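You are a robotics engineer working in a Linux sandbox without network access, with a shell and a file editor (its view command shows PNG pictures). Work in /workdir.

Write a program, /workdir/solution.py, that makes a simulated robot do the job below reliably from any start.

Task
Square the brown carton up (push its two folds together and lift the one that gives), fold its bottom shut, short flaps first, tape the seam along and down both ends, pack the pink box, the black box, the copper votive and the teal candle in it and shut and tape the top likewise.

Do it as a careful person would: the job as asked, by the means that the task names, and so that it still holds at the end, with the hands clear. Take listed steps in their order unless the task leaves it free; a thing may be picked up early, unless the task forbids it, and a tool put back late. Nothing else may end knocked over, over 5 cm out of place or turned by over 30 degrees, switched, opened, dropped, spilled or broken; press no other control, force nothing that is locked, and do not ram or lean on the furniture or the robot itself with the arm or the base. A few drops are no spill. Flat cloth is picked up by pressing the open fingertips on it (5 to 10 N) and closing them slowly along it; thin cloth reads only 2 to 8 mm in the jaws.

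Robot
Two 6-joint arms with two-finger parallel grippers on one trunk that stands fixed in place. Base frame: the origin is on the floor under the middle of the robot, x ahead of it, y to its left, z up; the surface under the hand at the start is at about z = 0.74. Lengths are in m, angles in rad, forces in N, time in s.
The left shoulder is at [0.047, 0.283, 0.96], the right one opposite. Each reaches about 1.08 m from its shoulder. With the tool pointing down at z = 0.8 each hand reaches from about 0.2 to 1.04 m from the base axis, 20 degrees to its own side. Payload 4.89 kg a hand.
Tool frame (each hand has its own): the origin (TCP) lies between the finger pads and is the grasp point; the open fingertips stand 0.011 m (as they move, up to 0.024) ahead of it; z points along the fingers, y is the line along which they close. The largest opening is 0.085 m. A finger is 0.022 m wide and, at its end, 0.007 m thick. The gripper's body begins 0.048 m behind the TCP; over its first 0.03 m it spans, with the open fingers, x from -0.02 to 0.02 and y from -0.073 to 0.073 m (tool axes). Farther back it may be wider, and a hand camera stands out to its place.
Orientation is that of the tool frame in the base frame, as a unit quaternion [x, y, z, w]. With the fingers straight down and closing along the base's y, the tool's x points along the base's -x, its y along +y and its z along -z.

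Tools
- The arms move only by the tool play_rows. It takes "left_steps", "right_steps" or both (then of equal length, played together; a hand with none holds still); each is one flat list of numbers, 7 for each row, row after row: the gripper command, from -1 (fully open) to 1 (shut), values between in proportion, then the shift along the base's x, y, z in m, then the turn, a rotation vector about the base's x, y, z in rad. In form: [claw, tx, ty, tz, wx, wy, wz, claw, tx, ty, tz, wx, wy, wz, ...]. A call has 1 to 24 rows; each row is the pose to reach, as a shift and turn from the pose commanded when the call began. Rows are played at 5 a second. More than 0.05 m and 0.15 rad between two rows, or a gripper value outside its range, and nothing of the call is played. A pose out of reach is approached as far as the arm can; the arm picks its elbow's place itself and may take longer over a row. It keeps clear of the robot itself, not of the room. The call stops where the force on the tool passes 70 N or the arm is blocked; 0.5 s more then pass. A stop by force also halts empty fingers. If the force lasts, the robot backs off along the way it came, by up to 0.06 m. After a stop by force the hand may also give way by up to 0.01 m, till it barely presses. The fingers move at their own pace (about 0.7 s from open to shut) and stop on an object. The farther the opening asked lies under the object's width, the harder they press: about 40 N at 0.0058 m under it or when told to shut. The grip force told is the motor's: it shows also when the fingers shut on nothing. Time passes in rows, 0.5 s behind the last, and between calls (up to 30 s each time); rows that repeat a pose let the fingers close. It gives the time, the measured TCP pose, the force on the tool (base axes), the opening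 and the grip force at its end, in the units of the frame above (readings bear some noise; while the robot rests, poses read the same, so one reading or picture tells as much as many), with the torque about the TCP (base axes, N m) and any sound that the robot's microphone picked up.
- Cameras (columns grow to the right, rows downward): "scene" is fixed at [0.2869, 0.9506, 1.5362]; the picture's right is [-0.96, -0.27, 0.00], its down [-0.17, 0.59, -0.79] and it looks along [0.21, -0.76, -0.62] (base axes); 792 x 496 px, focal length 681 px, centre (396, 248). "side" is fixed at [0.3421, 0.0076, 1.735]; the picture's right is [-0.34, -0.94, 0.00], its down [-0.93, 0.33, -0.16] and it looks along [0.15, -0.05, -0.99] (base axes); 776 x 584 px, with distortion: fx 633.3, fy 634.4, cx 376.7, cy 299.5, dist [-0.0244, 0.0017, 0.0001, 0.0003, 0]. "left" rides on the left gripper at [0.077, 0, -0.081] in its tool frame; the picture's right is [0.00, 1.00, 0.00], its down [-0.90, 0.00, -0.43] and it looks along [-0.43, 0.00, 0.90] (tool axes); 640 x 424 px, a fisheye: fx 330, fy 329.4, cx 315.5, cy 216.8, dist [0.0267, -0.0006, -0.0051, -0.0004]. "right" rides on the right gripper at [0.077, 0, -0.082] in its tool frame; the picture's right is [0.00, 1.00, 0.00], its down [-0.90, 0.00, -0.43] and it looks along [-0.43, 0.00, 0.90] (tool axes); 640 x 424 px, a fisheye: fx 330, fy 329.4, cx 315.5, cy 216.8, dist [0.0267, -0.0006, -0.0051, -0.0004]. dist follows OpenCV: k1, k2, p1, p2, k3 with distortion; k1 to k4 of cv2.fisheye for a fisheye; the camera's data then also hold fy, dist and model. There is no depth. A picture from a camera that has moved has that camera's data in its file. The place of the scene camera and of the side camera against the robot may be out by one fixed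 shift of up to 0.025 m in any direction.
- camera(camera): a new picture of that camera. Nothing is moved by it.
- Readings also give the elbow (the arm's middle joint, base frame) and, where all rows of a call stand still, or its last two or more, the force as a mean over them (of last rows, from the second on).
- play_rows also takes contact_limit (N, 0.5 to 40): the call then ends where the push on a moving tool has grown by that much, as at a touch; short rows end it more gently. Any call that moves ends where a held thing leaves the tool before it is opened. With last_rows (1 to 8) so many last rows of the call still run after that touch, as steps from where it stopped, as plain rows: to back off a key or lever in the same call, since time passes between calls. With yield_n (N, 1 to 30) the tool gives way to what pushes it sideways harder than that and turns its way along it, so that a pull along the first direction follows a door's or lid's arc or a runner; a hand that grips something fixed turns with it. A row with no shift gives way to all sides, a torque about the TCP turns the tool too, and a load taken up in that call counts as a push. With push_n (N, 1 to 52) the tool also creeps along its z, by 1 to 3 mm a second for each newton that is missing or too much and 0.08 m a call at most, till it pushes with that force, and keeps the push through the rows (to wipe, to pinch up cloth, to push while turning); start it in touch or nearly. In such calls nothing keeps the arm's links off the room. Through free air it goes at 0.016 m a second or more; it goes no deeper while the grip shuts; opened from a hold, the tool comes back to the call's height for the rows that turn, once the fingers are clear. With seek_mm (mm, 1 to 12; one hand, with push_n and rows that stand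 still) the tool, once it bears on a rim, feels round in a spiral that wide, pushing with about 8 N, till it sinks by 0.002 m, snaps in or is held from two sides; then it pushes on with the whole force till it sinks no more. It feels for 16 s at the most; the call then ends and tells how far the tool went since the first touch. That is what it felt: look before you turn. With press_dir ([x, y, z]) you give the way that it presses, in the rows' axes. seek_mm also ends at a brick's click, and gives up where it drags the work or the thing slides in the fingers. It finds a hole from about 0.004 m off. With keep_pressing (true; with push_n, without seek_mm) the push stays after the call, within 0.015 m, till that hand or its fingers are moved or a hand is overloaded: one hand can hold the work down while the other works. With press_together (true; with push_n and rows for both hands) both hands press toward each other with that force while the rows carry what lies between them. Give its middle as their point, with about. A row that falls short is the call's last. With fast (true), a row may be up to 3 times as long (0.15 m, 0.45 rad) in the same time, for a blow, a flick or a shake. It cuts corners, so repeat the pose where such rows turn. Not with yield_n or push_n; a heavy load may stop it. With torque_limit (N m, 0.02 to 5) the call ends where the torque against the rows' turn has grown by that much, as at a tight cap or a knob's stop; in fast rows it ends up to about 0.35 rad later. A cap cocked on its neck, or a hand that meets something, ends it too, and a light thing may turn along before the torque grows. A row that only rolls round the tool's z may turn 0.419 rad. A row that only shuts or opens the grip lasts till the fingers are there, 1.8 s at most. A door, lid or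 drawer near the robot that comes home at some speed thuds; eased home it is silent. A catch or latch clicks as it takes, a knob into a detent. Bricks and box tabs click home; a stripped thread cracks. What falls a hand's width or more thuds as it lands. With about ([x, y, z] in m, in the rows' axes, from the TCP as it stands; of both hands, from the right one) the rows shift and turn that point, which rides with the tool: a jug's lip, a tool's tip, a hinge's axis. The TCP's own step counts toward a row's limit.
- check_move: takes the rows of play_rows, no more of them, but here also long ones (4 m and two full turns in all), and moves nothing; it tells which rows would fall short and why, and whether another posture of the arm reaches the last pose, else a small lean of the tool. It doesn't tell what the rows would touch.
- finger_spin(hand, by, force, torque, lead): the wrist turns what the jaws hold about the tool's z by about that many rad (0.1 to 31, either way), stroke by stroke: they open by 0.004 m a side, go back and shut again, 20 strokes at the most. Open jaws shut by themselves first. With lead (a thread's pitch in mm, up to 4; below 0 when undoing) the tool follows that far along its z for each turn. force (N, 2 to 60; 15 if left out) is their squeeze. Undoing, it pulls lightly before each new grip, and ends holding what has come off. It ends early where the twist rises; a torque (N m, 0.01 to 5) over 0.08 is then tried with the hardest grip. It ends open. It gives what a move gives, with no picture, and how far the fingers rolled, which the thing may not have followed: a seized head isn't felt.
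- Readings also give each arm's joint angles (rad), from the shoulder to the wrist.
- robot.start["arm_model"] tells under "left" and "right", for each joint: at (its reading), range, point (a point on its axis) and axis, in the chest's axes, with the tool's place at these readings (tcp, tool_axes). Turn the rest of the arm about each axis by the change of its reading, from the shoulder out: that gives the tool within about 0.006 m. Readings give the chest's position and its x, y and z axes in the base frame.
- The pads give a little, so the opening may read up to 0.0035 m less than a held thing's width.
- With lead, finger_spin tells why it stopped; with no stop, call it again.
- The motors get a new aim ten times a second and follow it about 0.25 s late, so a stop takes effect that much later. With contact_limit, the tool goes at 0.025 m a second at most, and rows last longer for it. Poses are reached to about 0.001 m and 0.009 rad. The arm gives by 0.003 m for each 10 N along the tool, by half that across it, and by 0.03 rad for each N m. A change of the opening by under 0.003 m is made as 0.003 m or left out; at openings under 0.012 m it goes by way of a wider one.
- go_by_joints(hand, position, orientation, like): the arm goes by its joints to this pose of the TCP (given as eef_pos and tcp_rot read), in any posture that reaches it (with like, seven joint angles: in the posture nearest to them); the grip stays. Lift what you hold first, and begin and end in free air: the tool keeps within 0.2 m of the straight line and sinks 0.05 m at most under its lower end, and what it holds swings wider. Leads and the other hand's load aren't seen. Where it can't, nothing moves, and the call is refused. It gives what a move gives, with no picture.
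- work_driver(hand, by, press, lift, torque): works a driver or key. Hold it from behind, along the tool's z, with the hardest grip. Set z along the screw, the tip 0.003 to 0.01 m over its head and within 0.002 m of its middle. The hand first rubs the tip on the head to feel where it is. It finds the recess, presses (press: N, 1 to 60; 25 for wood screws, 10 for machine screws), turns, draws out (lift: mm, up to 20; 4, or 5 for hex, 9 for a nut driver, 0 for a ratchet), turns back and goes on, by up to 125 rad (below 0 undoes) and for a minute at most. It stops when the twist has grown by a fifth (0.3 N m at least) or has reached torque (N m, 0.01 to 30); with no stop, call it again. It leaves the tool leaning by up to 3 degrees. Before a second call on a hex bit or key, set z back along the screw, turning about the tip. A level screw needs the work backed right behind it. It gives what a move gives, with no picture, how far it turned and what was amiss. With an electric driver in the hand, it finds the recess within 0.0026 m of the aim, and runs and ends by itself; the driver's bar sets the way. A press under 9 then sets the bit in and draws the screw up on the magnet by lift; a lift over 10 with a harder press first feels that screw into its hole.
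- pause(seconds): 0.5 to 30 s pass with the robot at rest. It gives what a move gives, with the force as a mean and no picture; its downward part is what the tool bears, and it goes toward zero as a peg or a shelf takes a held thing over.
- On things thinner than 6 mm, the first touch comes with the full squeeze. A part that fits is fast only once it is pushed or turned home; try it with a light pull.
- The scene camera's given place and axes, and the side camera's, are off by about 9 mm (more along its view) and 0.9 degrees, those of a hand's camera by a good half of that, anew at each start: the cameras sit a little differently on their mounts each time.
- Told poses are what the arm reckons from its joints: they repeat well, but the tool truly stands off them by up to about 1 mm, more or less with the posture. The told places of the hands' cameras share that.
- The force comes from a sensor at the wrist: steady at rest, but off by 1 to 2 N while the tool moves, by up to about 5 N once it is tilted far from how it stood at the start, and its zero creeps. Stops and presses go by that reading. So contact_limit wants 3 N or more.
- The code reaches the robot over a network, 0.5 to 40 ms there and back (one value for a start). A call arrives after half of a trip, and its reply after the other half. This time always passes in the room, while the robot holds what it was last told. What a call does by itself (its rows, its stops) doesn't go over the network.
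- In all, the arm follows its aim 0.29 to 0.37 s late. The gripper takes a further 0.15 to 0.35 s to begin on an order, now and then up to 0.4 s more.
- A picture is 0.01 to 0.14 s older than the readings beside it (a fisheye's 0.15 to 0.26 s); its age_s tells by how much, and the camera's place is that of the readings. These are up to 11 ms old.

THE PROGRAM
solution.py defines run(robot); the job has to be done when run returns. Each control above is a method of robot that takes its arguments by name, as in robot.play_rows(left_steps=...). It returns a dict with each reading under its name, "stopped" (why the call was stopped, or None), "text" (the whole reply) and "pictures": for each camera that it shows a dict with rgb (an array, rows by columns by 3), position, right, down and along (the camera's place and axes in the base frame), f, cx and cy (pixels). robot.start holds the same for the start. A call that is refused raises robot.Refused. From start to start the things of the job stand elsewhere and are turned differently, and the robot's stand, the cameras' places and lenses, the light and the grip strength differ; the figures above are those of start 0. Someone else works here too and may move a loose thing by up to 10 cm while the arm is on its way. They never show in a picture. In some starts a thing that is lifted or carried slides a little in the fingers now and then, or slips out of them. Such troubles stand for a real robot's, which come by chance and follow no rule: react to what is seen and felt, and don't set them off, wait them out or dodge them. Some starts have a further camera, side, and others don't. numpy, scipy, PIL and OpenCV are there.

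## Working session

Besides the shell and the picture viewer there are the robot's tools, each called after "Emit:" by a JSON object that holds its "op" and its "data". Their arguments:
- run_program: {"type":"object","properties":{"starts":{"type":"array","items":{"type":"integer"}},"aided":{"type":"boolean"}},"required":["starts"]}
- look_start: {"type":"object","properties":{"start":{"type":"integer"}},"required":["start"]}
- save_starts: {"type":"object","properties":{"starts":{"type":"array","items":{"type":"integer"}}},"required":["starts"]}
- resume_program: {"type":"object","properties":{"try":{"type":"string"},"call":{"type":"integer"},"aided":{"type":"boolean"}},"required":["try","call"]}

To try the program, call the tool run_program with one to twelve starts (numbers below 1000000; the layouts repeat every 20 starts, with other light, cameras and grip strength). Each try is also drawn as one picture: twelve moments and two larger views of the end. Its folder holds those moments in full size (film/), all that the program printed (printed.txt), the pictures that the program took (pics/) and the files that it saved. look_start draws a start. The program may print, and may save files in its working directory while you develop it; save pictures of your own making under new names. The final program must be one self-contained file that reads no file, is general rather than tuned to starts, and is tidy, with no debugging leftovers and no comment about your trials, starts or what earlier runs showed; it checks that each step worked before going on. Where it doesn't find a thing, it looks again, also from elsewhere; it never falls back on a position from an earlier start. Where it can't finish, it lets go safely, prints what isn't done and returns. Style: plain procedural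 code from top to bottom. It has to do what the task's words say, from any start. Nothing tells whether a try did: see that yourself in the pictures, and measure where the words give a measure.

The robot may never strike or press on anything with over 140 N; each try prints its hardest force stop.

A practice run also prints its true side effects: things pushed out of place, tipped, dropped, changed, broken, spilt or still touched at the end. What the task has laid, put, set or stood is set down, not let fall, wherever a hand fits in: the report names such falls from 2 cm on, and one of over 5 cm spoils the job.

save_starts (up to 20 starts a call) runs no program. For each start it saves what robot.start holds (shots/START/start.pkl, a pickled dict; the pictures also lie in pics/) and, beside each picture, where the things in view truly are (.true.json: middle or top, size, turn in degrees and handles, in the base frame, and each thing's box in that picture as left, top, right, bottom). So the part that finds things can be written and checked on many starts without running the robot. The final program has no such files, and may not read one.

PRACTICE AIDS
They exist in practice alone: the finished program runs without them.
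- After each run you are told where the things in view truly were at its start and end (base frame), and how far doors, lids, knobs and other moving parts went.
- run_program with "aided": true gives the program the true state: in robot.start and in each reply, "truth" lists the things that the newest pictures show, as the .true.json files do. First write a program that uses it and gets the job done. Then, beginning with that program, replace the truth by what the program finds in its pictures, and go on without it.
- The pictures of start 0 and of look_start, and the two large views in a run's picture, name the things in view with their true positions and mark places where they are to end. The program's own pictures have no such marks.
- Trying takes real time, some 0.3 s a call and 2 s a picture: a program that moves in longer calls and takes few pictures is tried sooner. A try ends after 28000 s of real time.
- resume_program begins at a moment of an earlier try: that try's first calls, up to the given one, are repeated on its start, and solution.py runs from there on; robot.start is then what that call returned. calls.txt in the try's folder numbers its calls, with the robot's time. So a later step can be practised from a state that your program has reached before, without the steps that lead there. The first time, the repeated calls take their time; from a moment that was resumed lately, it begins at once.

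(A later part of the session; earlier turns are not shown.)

```bash
cd /workdir && cat src/p0_base.py src/p1_arm.py
```

```text
"""Set up a flat carton, tape its bottom, pack four goods in it and tape its top, with two arms."""
import itertools

import cv2
import numpy as np
from scipy.ndimage import uniform_filter
from scipy.optimize import least_squares
from scipy.spatial import ConvexHull
from scipy.spatial.transform import Rotation

X, Y, Z = np.eye(3)
HANDS = ('left', 'right')
SIDE = {'left': 1, 'right': -1}
WIDE = 0.085
TABLE = 0.74

# What the program knows: the last readings, what it has commanded, and where things are.
W = {}


class Stuck(Exception):
    """A step did not work and cannot be made good."""


# ---------------------------------------------------------------- poses

inv = np.linalg.inv
norm = np.linalg.norm


def vec(*values):
    return np.array(values[0] if len(values) == 1 else values, float)


def unit(v):
    return vec(v) / np.maximum(norm(v, axis=-1, keepdims=True), 1e-12)


def sin(degrees):
    return np.sin(np.radians(degrees))


def cos(degrees):
    return np.cos(np.radians(degrees))


def pose(place, axes=np.eye(3)):
    T = np.eye(4)
    T[:3, :3], T[:3, 3] = axes, place
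    return T


def shift(*way):
    return pose(vec(*way))


def up(height):
    return shift(0, 0, height)


def turn(axis, degrees, point=(0, 0, 0)):
    R = Rotation.from_rotvec(unit(axis) * np.radians(degrees)).as_matrix()
    return pose(vec(point) - R @ vec(point), R)


def flat_pose(x, y, yaw):
    """A frame on the table top."""
    return shift(x, y, TABLE) @ turn(Z, yaw)


def heading(T):
    return np.degrees(np.arctan2(T[1, 0], T[0, 0]))


def wrap(degrees, period=360):
    return (degrees + period / 2) % period - period / 2


def apply(T, points):
    return vec(points) @ T[:3, :3].T + T[:3, 3]


def tool(place, z, x):
    z = unit(z)
    x = unit(x - z * (x @ z))
    return pose(place, np.c_[x, np.cross(z, x), z])


def tip_ahead(opening):
    """How far the fingertips stand ahead of the TCP."""
    return np.sqrt(0.057 ** 2 - (opening / 2 - 0.005) ** 2) - 0.0325


def tip(place, z, x, opening=0.0):
    """The tool pose that has the middle between the fingertips at this place."""
    return tool(vec(place) - unit(z) * tip_ahead(opening), z, x)


def lean(degrees, toward):
    """The way the fingers point when the hand leans over from the vertical."""
    return -Z * cos(degrees) - unit(toward) * sin(degrees)


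def between(T0, T1):
    return T1[:3, 3] - T0[:3, 3], Rotation.from_matrix(T1[:3, :3] @ T0[:3, :3].T).as_rotvec()


def blend(T0, T1, share):
    way, spin = between(T0, T1)
    return pose(T0[:3, 3] + share * way, Rotation.from_rotvec(share * spin).as_matrix() @ T0[:3, :3])


# ---------------------------------------------------------------- talking to the robot

def note(reply, settle=()):
    """Keep the readings; for the hands in settle, further moves count from where they truly are."""
    if 'left_eef_pos' in reply:
        W['reply'] = {key: value for key, value in reply.items() if key != 'pictures'}
        for hand in HANDS:
            W['at'][hand] = pose(reply[hand + '_eef_pos'], Rotation.from_quat(reply[hand + '_tcp_rot']).as_matrix())
            if hand in settle:
                W['aim'][hand] = W['at'][hand]


def force(hand):
    return vec(W['reply'][hand + '_contact_force'])


def opening(hand):
    return W['reply'][hand + '_opening']


def gripping(hand):
    return W['reply'][hand + '_finger_force'] > 3 and opening(hand) > 0.0008


def heard(sound):
    return ' '.join(W['heard']).count(sound)


def play(rows, **options):
    """Play one pose a row for each hand given. Returns why the robot stopped, or None."""
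    total = len(next(iter(rows.values())))
    done = 0
    while done < total:
        count = int(np.ceil((total - done) / np.ceil((total - done) / 24)))
        steps = {}
        for hand, poses in rows.items():
            claw = float(np.clip(1 - 2 * W['grip'][hand] / WIDE, -1, 1))
            steps[hand + '_steps'] = [float(value) for T in poses[done:done + count]
                                      for value in (claw, *np.concatenate(between(W['aim'][hand], T)))]
        reply = W['robot'].play_rows(**steps, **options)
        done += count
        W['aim'].update({hand: poses[done - 1] for hand, poses in rows.items()})
        stop = reply['stopped'] or ('out of reach' if 'hand out of reach' in reply['text'] else None)
        note(reply, HANDS if reply['stopped'] else rows if stop else ())
        W['heard'] += [line for line in reply['text'].split('\n') if line.startswith('heard')]
        if stop and 'held thing left' in stop and all(gripping(hand) for hand in W['load'] if hand in stop.split(':')[0]):
            row = done - count + int(stop.split()[3]) - 1
            return move(**{hand: poses[row:] for hand, poses in rows.items()}, step=0.049, **options)
        if stop:
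            return stop
    return None


def move(left=None, right=None, step=0.04, hold=0, **options):
    """Go straight from pose to pose, both hands in step. Returns why the robot stopped, or None."""
    paths = {hand: [path] if np.ndim(path) == 2 else list(path)
             for hand, path in zip(HANDS, (left, right)) if path is not None}
    length = max(map(len, paths.values()))
    paths = {hand: [W['aim'][hand]] + path + path[-1:] * (length - len(path)) for hand, path in paths.items()}
    rows = {hand: [] for hand in paths}
    for i in range(length):
        legs = [between(path[i], path[i + 1]) for path in paths.values()]
        count = int(max(max(norm(way) / step, norm(spin) / 0.145) for way, spin in legs) - 1e-6) + 1
        for hand, path in paths.items():
            rows[hand] += [blend(path[i], path[i + 1], (k + 1) / count) for k in range(count)]
    return play({hand: poses + poses[-1:] * hold for hand, poses in rows.items()}, **options)


def must(stop, doing):
    if stop:
        raise Stuck('%s: %s' % (doing, stop))


def grip(hold=3, **openings):
    W['grip'].update(openings)
    return move(**{hand: W['aim'][hand] for hand in openings}, hold=hold)


# ---------------------------------------------------------------- the arms and the room they need

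UPPER_ARM, FOREARM, WRIST_OFFSET, WRIST_LINK, HAND_LENGTH = 0.425, 0.392, 0.134, 0.1, 0.242


def skeleton(hand, q):
    """The tool poses, and balls round the arm's links, for joint angles q[..., 6]."""
    side, base = SIDE[hand], W['base'][hand]
    pan, shoulder, elbow, wrist, swivel, roll = np.moveaxis(q, -1, 0)[..., None]
    out = np.cos(pan) * X - side * np.sin(pan) * Y
    inward = -np.sin(pan) * X - side * np.cos(pan) * Y
    upper, fore, back = (np.sin(a) * out + np.cos(a) * Z for a in (shoulder, shoulder + elbow, shoulder + elbow - wrist))
    link = side * np.cross(back, inward)
    z = np.cos(swivel) * inward - np.sin(swivel) * back
    x = side * np.sin(roll) * np.cross(z, link) - np.cos(roll) * link
    p_elbow = base + UPPER_ARM * upper
    p_wrist = p_elbow + FOREARM * fore
    p_link = p_wrist + WRIST_OFFSET * inward
    p_hand = p_link + WRIST_LINK * link
    T = np.zeros(q.shape[:-1] + (4, 4))
    T[..., :3, :], T[..., 3, 3] = np.stack([x, np.cross(z, x), z, p_hand + HAND_LENGTH * z], -1), 1
    balls = [base + 0.138 * inward + k * UPPER_ARM * upper for k in np.linspace(0, 1, 7)]
    balls += [p_elbow + 0.07 * inward, p_elbow + 0.01 * inward]
    balls += [p_elbow + 0.007 * inward + k * FOREARM * fore for k in np.linspace(1 / 7, 1, 7)]
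    balls += [p_wrist - 0.02 * inward, p_wrist + 0.06 * inward, p_link - 0.02 * link, p_link + 0.04 * link]
    balls += [p_hand + k * z for k in (-0.02, 0.03, 0.08)]
    return T, np.stack(balls, -2)


ARM_RADII = vec([0.088, 0.08, 0.08, 0.085, 0.09, 0.095, 0.104, 0.062, 0.06] + [0.044] * 7 + [0.046] * 4 + [0.046, 0.043, 0.043])


def solve_joints(hand, T):
    """Joint angles for tool poses T[..., 4, 4], with the elbow up; nan where the arm is too short."""
    side = SIDE[hand]
    x, z = T[..., :3, 0], T[..., :3, 2]
    d = T[..., :3, 3] - HAND_LENGTH * z - W['base'][hand]
    with np.errstate(invalid='ignore'):
        radius = np.sqrt(d[..., 0] ** 2 + d[..., 1] ** 2 - WRIST_OFFSET ** 2)
        pan = -side * np.arctan2(d[..., 1], d[..., 0]) - np.arctan2(WRIST_OFFSET, radius)
        out = np.cos(pan)[..., None] * X - side * np.sin(pan)[..., None] * Y
        inward = -np.sin(pan)[..., None] * X - side * np.cos(pan)[..., None] * Y
        swivel = np.arccos(np.sum(z * inward, -1))
        pitch = np.arctan2(-np.sum(z * out, -1), -z[..., 2])
        link = np.cos(pitch)[..., None] * out - np.sin(pitch)[..., None] * Z
        a, b = radius - WRIST_LINK * np.cos(pitch), d[..., 2] + WRIST_LINK * np.sin(pitch)
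        elbow = np.arccos((a * a + b * b - UPPER_ARM ** 2 - FOREARM ** 2) / (2 * UPPER_ARM * FOREARM))
    shoulder = np.arctan2(a, b) - np.arctan2(FOREARM * np.sin(elbow), UPPER_ARM + FOREARM * np.cos(elbow))
    roll = np.arctan2(side * np.sum(x * np.cross(z, link), -1), -np.sum(x * link, -1))
    return np.stack([pan, shoulder, elbow, shoulder + elbow - pitch, swivel, roll], -1)


def hand_balls(gap):
    """Balls (x, y, z, radius) round the gripper and its camera, in the tool frame."""
    end, half = tip_ahead(gap), gap / 2
    finger = [(x, half + 0.0035, end - 0.004, 0.005) for x in (-0.007, 0.007)]
    finger += [(x, half + 0.007, end - 0.018, 0.009) for x in (-0.004, 0.004)]
    joint, knuckle = vec(0, half + 0.019, end - 0.059, 0.014), vec(0, 0.049 + min(gap / 7, 0.008), -0.07 - 0.28 * gap, 0.014)
    finger += [(0, half + 0.007, end - 0.036, 0.013), (0, half / 2 + 0.012, -0.055, 0.02), joint, (joint + knuckle) / 2, knuckle]
    body = [(0, 0, -0.085, 0.034), (0, 0, -0.12, 0.04), (-0.032, 0, -0.105, 0.027), (0.075, 0, -0.097, 0.027), (0.045, 0, -0.108, 0.024)]
    return vec(body + finger + [(x, -y, z, r) for x, y, z, r in finger])


def block(T, size):
    """An obstacle, as the six planes of a box that stands on the origin of frame T."""
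    normals = np.r_[T[:3, :3].T, -T[:3, :3].T]
    reach = vec(size[0] / 2, size[1] / 2, size[2], size[0] / 2, size[1] / 2, 0)
    return np.c_[normals, -normals @ T[:3, 3] - reach]


def ball_gap(balls, obstacles):
    """How far balls[..., n, 4] stay from the nearest obstacle."""
    gap = np.full(balls.shape[:-2], np.inf)
    for planes in obstacles:
        outside = (balls[..., :3] @ planes[:, :3].T + planes[:, 3]).max(-1)
        gap = np.minimum(gap, (outside - balls[..., 3]).min(-1))
    return gap


def pair_gap(a, b):
    squares = (np.sum(a[..., :3] ** 2, -1)[..., :, None] + np.sum(b[..., :3] ** 2, -1)[..., None, :]
               - 2 * a[..., :3] @ np.swapaxes(b[..., :3], -1, -2))
    return (np.sqrt(np.abs(squares)) - a[..., :, None, 3] - b[..., None, :, 3]).min((-1, -2))


def carried(T, balls):
    """Balls that ride with the poses T[..., 4, 4]."""
    centres = balls[:, :3] @ np.swapaxes(T[..., :3, :3], -1, -2) + T[..., None, :3, 3]
    return np.concatenate([centres, np.broadcast_to(balls[:, 3:], centres.shape[:-1] + (1,))], -1)


def arm_balls(hand, q, gap, load=None):
    T, centres = skeleton(hand, q)
    arm = np.concatenate([centres, np.broadcast_to(ARM_RADII[:, None], centres.shape[:-1] + (1,))], -1)
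    return np.concatenate([arm, carried(T, hand_balls(gap) if load is None else np.r_[hand_balls(gap), load])], -2)


def arm_room(hand, q, balls, obstacles):
    """The least room that an arm has to obstacles, to itself, to its joints' limits and to a wrist right over the shoulder."""
    low, high = W['limits'][hand]
    bend = q[..., 1] + q[..., 2]
    radius = UPPER_ARM * np.sin(q[..., 1]) + FOREARM * np.sin(bend) + WRIST_LINK * np.cos(bend - q[..., 3])
    slack = np.minimum(np.minimum(q - low, high - q).min(-1) * 0.3, radius - 0.1)
    own = np.minimum(pair_gap(balls[..., :5, :], balls[..., 18:, :]), pair_gap(balls[..., 9:17, :], balls[..., 23:, :]) + 0.015)
    table = (balls[..., 2] - balls[..., 3]).min(-1) - TABLE + 0.025
    return np.nan_to_num(np.min([slack, own, table, ball_gap(balls, obstacles)], 0), nan=-1)


def room(q, obstacles, gaps, loads=None, only=None):
    """The least room that the arms (or only one of them) have at joint angles q[hand][..., 6]."""
    balls = {hand: arm_balls(hand, q[hand], gaps[hand], (loads or {}).get(hand)) for hand in q}
    least = [arm_room(hand, q[hand], balls[hand], obstacles) for hand in q if only in (None, hand)]
    if len(q) == 2:
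        least.append(np.nan_to_num(pair_gap(balls['left'], balls['right']), nan=-1))
    return np.min(np.broadcast_arrays(*least), 0)


def obstacles(*but):
    return [planes for name, planes in W['blocks'].items() if name not in but]


def joint_route(start, goal, blocks, gaps, moving):
    """Corner points (12 angles each) of a short way between two postures that keeps clear of everything."""
    only = None if moving.all() else HANDS[int(moving[6])]

    def judge(corners):
        share = np.linspace(0, 1, 15)[:, None]
        q = (corners[:, :-1, None] * (1 - share) + corners[:, 1:, None] * share).reshape(len(corners), -1, 12)
        free = room({'left': q[..., :6], 'right': q[..., 6:]}, blocks, gaps, W['load'], only)
        near = np.minimum(free[:, :1] + 0.05 * np.abs(q - start).max(-1), free[:, -1:] + 0.05 * np.abs(q - goal).max(-1))
        lack = np.maximum(np.minimum(0.04, near - 0.003) - free, 0).max(1)
        return np.abs(np.diff(corners, axis=1)).max(-1).sum(-1) + 150 * lack, lack

    best = np.linspace(start, goal, 4)
    cost, lack = (value[0] for value in judge(best[None]))
    dice = np.random.default_rng(0)
    spread = moving * np.tile([0.3, 0.25, 0.25, 0.35, 0.35, 0.4], 2)
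    for attempt in range(16):
        if lack < (0.002 if attempt < 4 else 0.012):
            break
        corners = np.repeat(best[None], 60, 0)
        if attempt % 4 == 0:
            share = np.repeat(np.sort(dice.choice([0, 0.3, 0.7, 1], (60, 2, 2)), 1), 6, 2)
            corners[:, 1:3] = start + share * (goal - start)
            corners[:, 1:3, [1, 7]] -= moving[[1, 7]] * dice.uniform(0, 0.4, (60, 1, 2))
        corners[:, 1:3] += dice.normal(size=(60, 2, 12)) * spread * dice.uniform(0, 1, (60, 1, 1)) ** 2
        costs, lacks = judge(corners)
        if costs.min() < cost:
            best, cost, lack = corners[costs.argmin()], costs.min(), lacks[costs.argmin()]
    if lack > 0.028:
        raise Stuck('no free way for the arms')
    return best


def travel(left=None, right=None, but=(), **openings):
    """Take the hands through free air to these poses, round whatever stands in the way."""
    goals = {hand: T for hand, T in zip(HANDS, (left, right)) if T is not None}
    gaps = {hand: max(opening(hand), openings.get(hand + '_gap', 0)) for hand in HANDS}
    W['grip'].update({key[:-4]: value for key, value in openings.items()})
    for _ in range(3):
        start = np.concatenate([solve_joints(hand, W['aim'][hand]) for hand in HANDS])
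        goal = np.concatenate([solve_joints(hand, goals.get(hand, W['aim'][hand])) for hand in HANDS])
        if np.isnan(goal + start).any():
            raise Stuck('a pose is out of reach')
        moving = np.abs(goal - start).reshape(2, 6).max(1) > 0.01
        corners = joint_route(start, goal, obstacles(*but), gaps, np.repeat(moving, 6)) if moving.any() else [start, goal]
        fine = np.concatenate([np.linspace(a, b, 80) for a, b in zip(corners, corners[1:])])
        poses = {hand: skeleton(hand, fine[:, 6 * i:6 * i + 6])[0] for i, hand in enumerate(HANDS) if hand in goals}
        effort = [np.abs(np.diff(fine, axis=0)).max(1) / 0.16]
        for T in poses.values():
            effort.append(norm(np.diff(T[:, :3, 3], axis=0), axis=1) / 0.042)
            effort.append(norm(np.diff(T[:, :3, :3], axis=0), axis=(1, 2)) / np.sqrt(2) / 0.125)
        spent = np.r_[0, np.cumsum(np.max(effort, 0))]
        picks = np.searchsorted(spent, np.linspace(0, spent[-1], int(spent[-1]) + 2)[1:-1])
        stop = move(**{hand: [*T[picks], goals[hand]] for hand, T in poses.items()}, step=0.049, hold=2)
        if not stop:
            note(W['reply'], goals)
            return
        if 'held thing left' in stop:
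            break
    must(stop, 'on the way')


def start_up(robot):
    W.update(robot=robot, at={}, aim={}, grip={}, load={}, heard=[], base={}, limits={}, mount={}, askew={}, things={})
    note(robot.start, HANDS)
    for hand in HANDS:
        model = robot.start['arm_model'][hand]
        W['grip'][hand] = opening(hand)
        W['base'][hand] = vec(robot.start['chest position']) + model['point'][0]
        W['mount'][hand] = inv(W['at'][hand]) @ camera_pose(robot.start['pictures'][hand])
        W['askew'][hand] = np.eye(4)
        W['limits'][hand] = np.delete(model['range'], 2, 0).T
        W['limits'][hand][:, 4] = np.radians([12, 168])
        W['limits'][hand][0, 1:3] = np.radians([-55, 15])
    W['blocks'] = {'bench': block(up(0.7), (0.35, 1.3, 0.1)), 'mast': block(shift(-0.08, 0, 0.7), (0.01, 0.01, 1.2)),
                   'head': block(shift(-0.02, 0, 1.49), (0.16, 0.18, 0.17))}
```

```bash
cd /workdir && cat src/p2_see.py src/p3_fit.py
```

```text
# ---------------------------------------------------------------- the hand cameras

def camera_pose(picture):
    axes = np.c_[picture['right'], picture['down'], picture['along']]
    return pose(picture['position'], Rotation.from_matrix(axes).as_matrix())


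def viewpoint(hand, eye, target, toward):
    """The tool pose from which the hand's camera looks at target, with its picture's foot toward that side."""
    along = unit(vec(target) - eye)
    down = unit(toward - along * (toward @ along))
    return pose(eye, np.c_[np.cross(down, along), down, along]) @ inv(W['mount'][hand])


def fisheye(view, angle):
    return angle * np.polyval([*view['dist'][::-1], 1], angle * angle)


def project(view, points):
    local = apply(inv(view['told'] @ W['askew'][view['hand']]), points)
    radius = np.hypot(local[..., 0], local[..., 1]) + 1e-9
    scale = fisheye(view, np.minimum(np.arctan2(radius, local[..., 2]), 1.5)) / radius
    return local[..., :2] * scale[..., None] * view['focal'] + view['centre']


def rays(view, pixels):
    """The directions of these pixels in the camera's own frame."""
    offset = (pixels - view['centre']) / view['focal']
    radius = norm(offset, axis=-1, keepdims=True) + 1e-9
    angle = np.interp(radius, fisheye(view, np.linspace(0, 1.5, 400)), np.linspace(0, 1.5, 400))
    return np.concatenate([offset / radius * np.sin(angle), np.cos(angle)], -1)


def sample(image, pixels):
    """The image's values at these pixels; nan outside it."""
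    rows = pixels.reshape(-1, pixels.shape[-2], 2).astype(np.float32)
    values = [cv2.remap(image, rows[i:i + 30000], None, cv2.INTER_LINEAR, borderValue=[np.nan] * 4)
              for i in range(0, len(rows), 30000)]
    return np.concatenate(values).reshape(pixels.shape[:-1] + image.shape[2:])


def make_view(hand, picture):
    """A picture with its colours balanced on the grey table, and nan where the robot is in the way."""
    view = {'hand': hand, 'told': camera_pose(picture), 'dist': picture['dist'], 'raw': picture['rgb'],
            'focal': vec(picture['f'], picture['fy']), 'centre': vec(picture['cx'], picture['cy'])}
    hidden = (cv2.blur(picture['rgb'].max(2), (5, 5)) < 3).astype(np.uint8)
    for other in HANDS:
        for ball in arm_balls(other, solve_joints(other, W['at'][other]), opening(other)):
            local = apply(inv(view['told']), ball[:3])
            if local[2] > max(ball[3], 0.2 * norm(local)):
                size = 1.15 * np.arcsin(ball[3] / norm(local)) * picture['f'] + 14
                cv2.circle(hidden, project(view, ball[:3]).astype(int), int(size), 1, -1)
    colours = cv2.GaussianBlur(picture['rgb'].astype(np.float32), (0, 0), 0.6) + 1
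    colours[hidden > 0] = np.nan
    seen = colours[::3, ::3].reshape(-1, 3)
    seen = seen[(seen[:, 1] > 70) & (seen.max(1) < 235)]
    tints = np.log(seen / seen[:, 1:2])
    tint = np.zeros(3)
    for width in (0.2, 0.12, 0.08, 0.05):
        near = norm(tints - tint, axis=1) < width
        tint = np.median(tints[near], 0) if near.sum() > 200 else tint
    level = np.median(seen[near, 1]) if near.sum() > 200 else 140
    view['colours'] = (colours / np.exp(tint) / level).astype(np.float32)
    return view


def look(hand):
    reply = W['robot'].camera(camera=hand)
    note(reply)
    return make_view(hand, reply['pictures'][hand])


def calibrate(views):
    """Find how each camera truly sits on its hand, from spots that several pictures show."""
    sift = cv2.SIFT_create(1500, contrastThreshold=0.02, enable_precise_upscale=True)
    spots = []
    for view in views:
        points, codes = sift.detectAndCompute(cv2.cvtColor(view['raw'], cv2.COLOR_RGB2GRAY),
                                              np.isfinite(view['colours'][..., 0]).astype(np.uint8))
        spots.append((rays(view, vec([point.pt for point in points])), codes))
    pairs = []
    for i, j in itertools.combinations(range(len(views)), 2):
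        found = [(a.queryIdx, a.trainIdx) for a, b in cv2.BFMatcher().knnMatch(spots[i][1], spots[j][1], k=2)
                 if a.distance < 0.75 * b.distance]
        if found:
            first, second = np.transpose(found)
            pairs.append((i, j, spots[i][0][first], spots[j][0][second]))

    def askew(values):
        return {hand: pose(v[:3], Rotation.from_rotvec(v[3:]).as_matrix()) for hand, v in zip(HANDS, values.reshape(2, 6))}

    def misses(values):
        mounts = askew(values)
        frames = [view['told'] @ mounts[view['hand']] for view in views]
        out = []
        for i, j, a, b in pairs:
            a, b, line = a @ frames[i][:3, :3].T, b @ frames[j][:3, :3].T, unit(frames[j][:3, 3] - frames[i][:3, 3])
            across = np.cross(a, line)
            out.append(np.sum(across * b, 1) / np.hypot(norm(across, axis=1), norm(np.cross(b, line), axis=1)))
        return np.concatenate(out) * 330

    values = np.zeros(12)
    for scale in (4, 1.5, 0.5):
        good = np.abs(misses(values)) < 4 * scale
        values = least_squares(lambda v: np.r_[misses(v)[good], v * np.tile(np.repeat([60, 30], 3), 2)], values,
                               loss='cauchy', f_scale=scale, x_scale=0.01).x
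    W['askew'] = askew(values)
    return good.sum()


# ---------------------------------------------------------------- finding things by their outlines

def ramp(value, low, high):
    return np.clip((value - low) / (high - low), 0, 1)


def printed(light):
    """How much fine bright print there is about each pixel."""
    light = np.nan_to_num(light)
    return cv2.blur(cv2.morphologyEx(light, cv2.MORPH_TOPHAT, np.ones((5, 5))), (11, 11))


# How much a pixel looks like each kind of thing, from its log red/green, log blue/green and log brightness.
TONES = {
    'card': lambda r, b, l: ramp(r - b, 0.08, 0.38) * ramp(-b - 0.5 * r, -0.06, 0.03),
    'red': lambda r, b, l: ramp(r + 0.6 * b, 0.1, 0.55) * ramp(b, 0.3, 0.1),
    'pink': lambda r, b, l: ramp(r + b, 0.03, 0.13) * ramp(b, -0.03, 0.02) * ramp(l, -0.6, -0.3),
    'teal': lambda r, b, l: ramp(-r, 0.08, 0.38) * ramp(b, 0.2, 0.1),
    'black': lambda r, b, l: np.maximum(ramp(-l, 0.15, 0.65), ramp(printed(l), 0.03, 0.1)) * ramp(np.abs(r + b / 2), 0.15, 0.07),
    'copper': lambda r, b, l: ramp(r, 0.05, 0.25) * ramp(r + b, -0.04, 0.06) * ramp(b, 0.03, -0.02) * ramp(r, 0.8, 0.65),
    'grey': lambda r, b, l: ramp(np.hypot(r, b), 0.2, 0.08) * ramp(l, -0.7, -0.35),
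    'paper': lambda r, b, l: ramp(l, 0.0, 0.25) * ramp(np.abs(r - b), 0.33, 0.22),
    'any': lambda r, b, l: np.dstack([2.5 * r, 2.5 * b, l]),
}


def tone(view, kind):
    if kind not in view:
        red, green, blue = np.moveaxis(np.log(view['colours']), -1, 0)
        view[kind] = TONES[kind](red - green, blue - green, green).astype(np.float32)
    return view[kind]


def contrast(inner, outer, kind):
    return np.tanh(2 * norm(inner - outer, axis=-1)) if kind == 'any' else inner - outer


def rectangle(x0, x1, y0, y1, z):
    return vec((x0, y0, z), (x1, y0, z), (x1, y1, z), (x0, y1, z))


def disc(x, y, radius, z):
    angles = np.arange(0, 360, 15)
    return np.c_[x + radius * cos(angles), y + radius * sin(angles), np.full(24, z)]


def prism(top, depth):
    """The faces of a solid that reaches this far down from its top face."""
    return [top] + [vec(a, b, b - depth * Z, a - depth * Z) for a, b in zip(top, np.roll(top, -1, 0))]


def outline(faces):
    """Points along the faces' edges, as weights on the faces' corners; and for each its edge's way and outward way."""
    corners = np.concatenate(faces)
    spacing = np.ptp(corners, axis=0).max() / 24
    weights, ways, outs, first = [], [], [], 0
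    for face in faces:
        for i, (a, b) in enumerate(zip(face, np.roll(face, -1, 0))):
            count, way, radial = int(norm(b - a) / spacing) + 1, unit(b - a), a - face.mean(0)
            row = np.zeros((count, len(corners)))
            row[:, first + (i + 1) % len(face)] = (np.arange(count) + 0.5) / count
            row[:, first + i] = 1 - row.sum(1)
            weights.append(row)
            ways += [way] * count
            outs += [unit(radial - way * (radial @ way))] * count
        first += len(face)
    return np.concatenate(weights), vec(ways), vec(outs)


def silhouette(view, faces):
    filled = np.zeros(view['raw'].shape[:2], np.uint8)
    for face in faces:
        border = np.linspace(face, np.roll(face, -1, 0), 6, axis=1).reshape(-1, 3)
        cv2.fillPoly(filled, [np.round(project(view, border) * 16).astype(np.int32)], 1, shift=4)
    return filled


def cover(views, faces):
    """The views without what these faces fill."""
    return [dict({key: value for key, value in view.items() if key not in TONES},
                 colours=np.where(silhouette(view, faces)[..., None], np.float32('nan'), view['colours'])) for view in views]


def rim(view, faces, points, ways, outs):
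    """The points' pixels and outward normals, and which of them lie on the solid's silhouette."""
    pixels = project(view, points)
    normals = unit(project(view, points + 0.001 * ways) - pixels)[:, ::-1] * [1, -1]
    normals *= np.sign(np.sum(normals * (project(view, points + 0.001 * outs) - pixels), 1))[:, None]
    beyond = sample(silhouette(view, faces).astype(np.float32), pixels[:, None] + normals[:, None] * [[2.5], [4.5]])
    return pixels, normals, beyond.max(1) < 0.5


def grid(x, y, half_x, half_y, step):
    """Points on the table's plane round x, y."""
    xs, ys = (middle + step * np.arange(-round(half / step), round(half / step) + 1) for middle, half in ((x, half_x), (y, half_y)))
    return np.stack(np.meshgrid(xs, ys, [TABLE]), -1).reshape(-1, 3)


def search(faces, kind, views, places, yaws, inset, near=None):
    """The x, y and yaw at which the shape is most plainly of its kind inside and not outside, and its score.

    A solid is judged by the silhouette that it shows at the pose near; flat faces need no such pose."""
    weights, ways, outs = outline(faces)
    points = weights @ np.concatenate(faces)
    places = places[:, None]
    picks = [np.arange(len(points)) for _ in views]
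    if near is not None:
        placed = [apply(near, face) for face in faces]
        picks = [np.flatnonzero(rim(view, placed, apply(near, points), ways @ near[:3, :3].T, outs @ near[:3, :3].T)[2]) for view in views]

    def score(origins, axes, most):
        total, count, seen = np.zeros((3, len(origins)))
        for view, pick in zip(views, picks):
            pick = pick[np.linspace(0, len(pick) - 1, min(most, len(pick))).astype(int)]
            if len(pick):
                inner, outer = (sample(tone(view, kind), project(view, origins + (points + s * inset * outs)[pick] @ axes)) for s in (-1, 1))
                steps = contrast(inner, outer, kind)
                total += np.nansum(steps, 1)
                count += np.isfinite(steps).sum(1) + 0.1 * len(pick)
                seen = np.maximum(seen, np.isfinite(steps).mean(1))
        return total / np.maximum(count, 1), 0.2 + 0.8 * seen

    turns = np.stack([turn(Z, yaw)[:3, :3].T for yaw in yaws])
    rough = np.stack([np.multiply(*score(places, axes, 12)) for axes in turns])
    which_yaw, which_place = np.unravel_index(np.argsort(-rough, axis=None)[:400], rough.shape)
    fine, weight = score(places[which_place], turns[which_yaw], 100)
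    best = np.argmax(fine * weight)
    return vec(*places[which_place[best], 0, :2], yaws[which_yaw[best]]), fine[best]


def fit(shape, kind, views, start, trust=(), reaches=(10, 6, 3, 3), frame=flat_pose):
    """Move a shape (x, y, yaw, then the shape's own values, each known to about trust) onto its edges in the views.

    Returns the values, and the share of its visible outline that then lies on an edge."""
    def faces_at(values):
        return [apply(frame(*values[:3]), face) for face in shape(*values[3:])]

    values = vec(start)
    scale = vec(0.05, 0.05, 30, *trust)
    for reach in reaches:
        faces = faces_at(values)
        weights, ways, outs = outline(faces)
        offsets = np.arange(-reach - 1.5, reach + 1.6, 0.5)
        middles, edges, visible = offsets[3:-3], [], 0
        for view in views:
            pixels, normals, outside = rim(view, faces, weights @ np.concatenate(faces), ways, outs)
            profile = sample(tone(view, kind), pixels[:, None] + offsets[:, None] * normals[:, None])
            drop = contrast(profile[:, :-6], profile[:, 6:], kind)
            if kind == 'any':
                outside |= weights[:, :len(faces[0])].any(1)
            outside &= np.isfinite(drop).all(1)
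            drop = np.nan_to_num(drop).clip(0)
            peak = middles[(drop * (1 - 0.4 * np.abs(middles) / reach)).argmax(1)]
            drop = drop ** 2 * (np.abs(middles - peak[:, None]) < 2.1)
            found = pixels + normals * (drop @ middles / (drop.sum(1) + 1e-9))[:, None]
            good = outside & (drop.max(1) > 0.06)
            edges.append((view, weights[good], found[good], normals[good]))
            visible += outside.sum()

        def misses(trial):
            corners = np.concatenate(faces_at(trial))
            return np.concatenate([np.sum((project(view, w @ corners) - found) * normals, 1) for view, w, found, normals in edges]
                                  + [(trial - start) / scale])

        values = least_squares(misses, values, x_scale=scale, loss='cauchy', f_scale=reach / 4, max_nfev=12).x
    return values, (np.abs(misses(values)[:-len(values)]) < 1.8).sum() / (visible + 5)


# ---------------------------------------------------------------- the things

# Half the carton's length and width between its walls' middles, the flaps' length, and the height of the
# long flaps' hinges when it stands on its open top flaps and when it stands on its shut bottom.
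LONG, SHORT, FLAP, BOTTOM_UP, UPRIGHT = 0.107, 0.082, 0.081, 0.182, 0.105
LYING = pose((0.1315, 0, 0.0837), np.c_[Y, -Z, -X])

# name: (tone, length (0 if round), width, height)
GOODS = {'pink box': ('pink', 0.09, 0.048, 0.046), 'black box': ('black', 0.08, 0.045, 0.034),
         'copper votive': ('copper', 0, 0.05, 0.062), 'teal candle': ('teal', 0, 0.048, 0.066)}


def flat_shape():
    return (prism(rectangle(-0.1315, 0.1315, -0.182, 0.022, 0.012), 0.009) + prism(rectangle(-0.1315, 0.1315, 0, 0.182, 0.0035), 0.0035)
            + [rectangle(-0.128, 0.128, 0.02, 0.182, 0.009), rectangle(-0.05, 0.05, -0.186, 0.186, 0.008)])


def carton_shape(hinge, shear, *bends):
    """The set-up carton with its upper flaps (far, left, near, right) bent inward by so many degrees."""
    skew = np.eye(3)
    skew[1, 0] = np.tan(np.radians(shear))
    faces = []
    for out, bend in zip((X, Y, -X, -Y), bends):
        along = np.cross(Z, out)
        half, width, top = (LONG, SHORT, hinge - 0.0035) if out[0] else (SHORT, LONG, hinge)
        crease, way = out * (half + 0.001) + top * Z, FLAP * (Z * cos(bend) - out * sin(bend))
        faces.append(vec([crease + s * (width + 0.001) * along - z * Z for s, z in ((-1, 0), (1, 0), (1, top), (-1, top))]) @ skew)
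        faces.append(vec([crease + s * (width - 0.005) * along + k * way for s, k in ((-1, 0), (1, 0), (1, 1), (-1, 1))]) @ skew)
    return faces


def good_shape(name):
    _, length, width, height = GOODS[name]
    if length:
        return prism(rectangle(-length / 2, length / 2, -width / 2, width / 2, height), height)
    return prism(disc(0, 0, width / 2, height), 0.01)


def gun_shape():
    return [disc(0.037, 0.0095, 0.0385, 0.054)] + prism(rectangle(-0.1535, -0.027, -0.029, -0.007, 0.041), 0.024)


def leaflet_shape():
    return [vec((-0.0965, -0.21, 0.002), (0.0965, -0.21, 0.265), (0.0965, 0.21, 0.265), (-0.0965, 0.21, 0.002))]


def table_shape():
    return [rectangle(0, 0.6, 0, 0.9, 0)]


def hull(T, points):
    """An obstacle, as the planes round these points of frame T."""
    return np.unique(ConvexHull(apply(T, points)).equations.round(6), axis=0)


def place_thing(name, T):
    """Note where a thing is, and the room that it takes."""
    if name in GOODS and not GOODS[name][1]:
        T = pose(T[:3, 3])
    W['things'][name] = T
    if name in GOODS:
        top = good_shape(name)[0] if GOODS[name][1] else disc(0, 0, GOODS[name][2] * 0.53, GOODS[name][3])[::3]
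        W['blocks'][name] = hull(T, np.r_[top, top * (1, 1, 0)])
    elif name == 'gun':
        rim = (-0.155, -0.031), (-0.155, -0.005), (0.02, 0.066), (0.06, 0.066), (0.1, 0.03), (0.158, -0.04), (0.15, -0.067)
        W['blocks'][name] = hull(T, [(x, y, z) for x, y in rim for z in (0, 0.058)])
    elif name == 'leaflet':
        W['blocks'][name] = hull(T, np.r_[rectangle(-0.1, 0.1, -0.212, 0.212, 0), rectangle(0.09, 0.1, -0.212, 0.212, 0.268)])
    elif name == 'table':
        W['blocks']['lamp beside it'] = block(T @ shift(0.455, -0.28, -0.7), (0.065, 0.365, 1.015))
        W['blocks']['wall behind it'] = block(T @ shift(0.735, 0.3, -0.7), (0.2, 2, 2))
        W['blocks']['its far end'] = hull(T, np.r_[rectangle(0, 0.6, 0.86, 1.7, 0), rectangle(0, 0.6, 1.15, 1.7, 0.35)])
    elif name == 'flat':
        W['blocks']['carton'] = block(T, (0.263, 0.372, 0.013))
```

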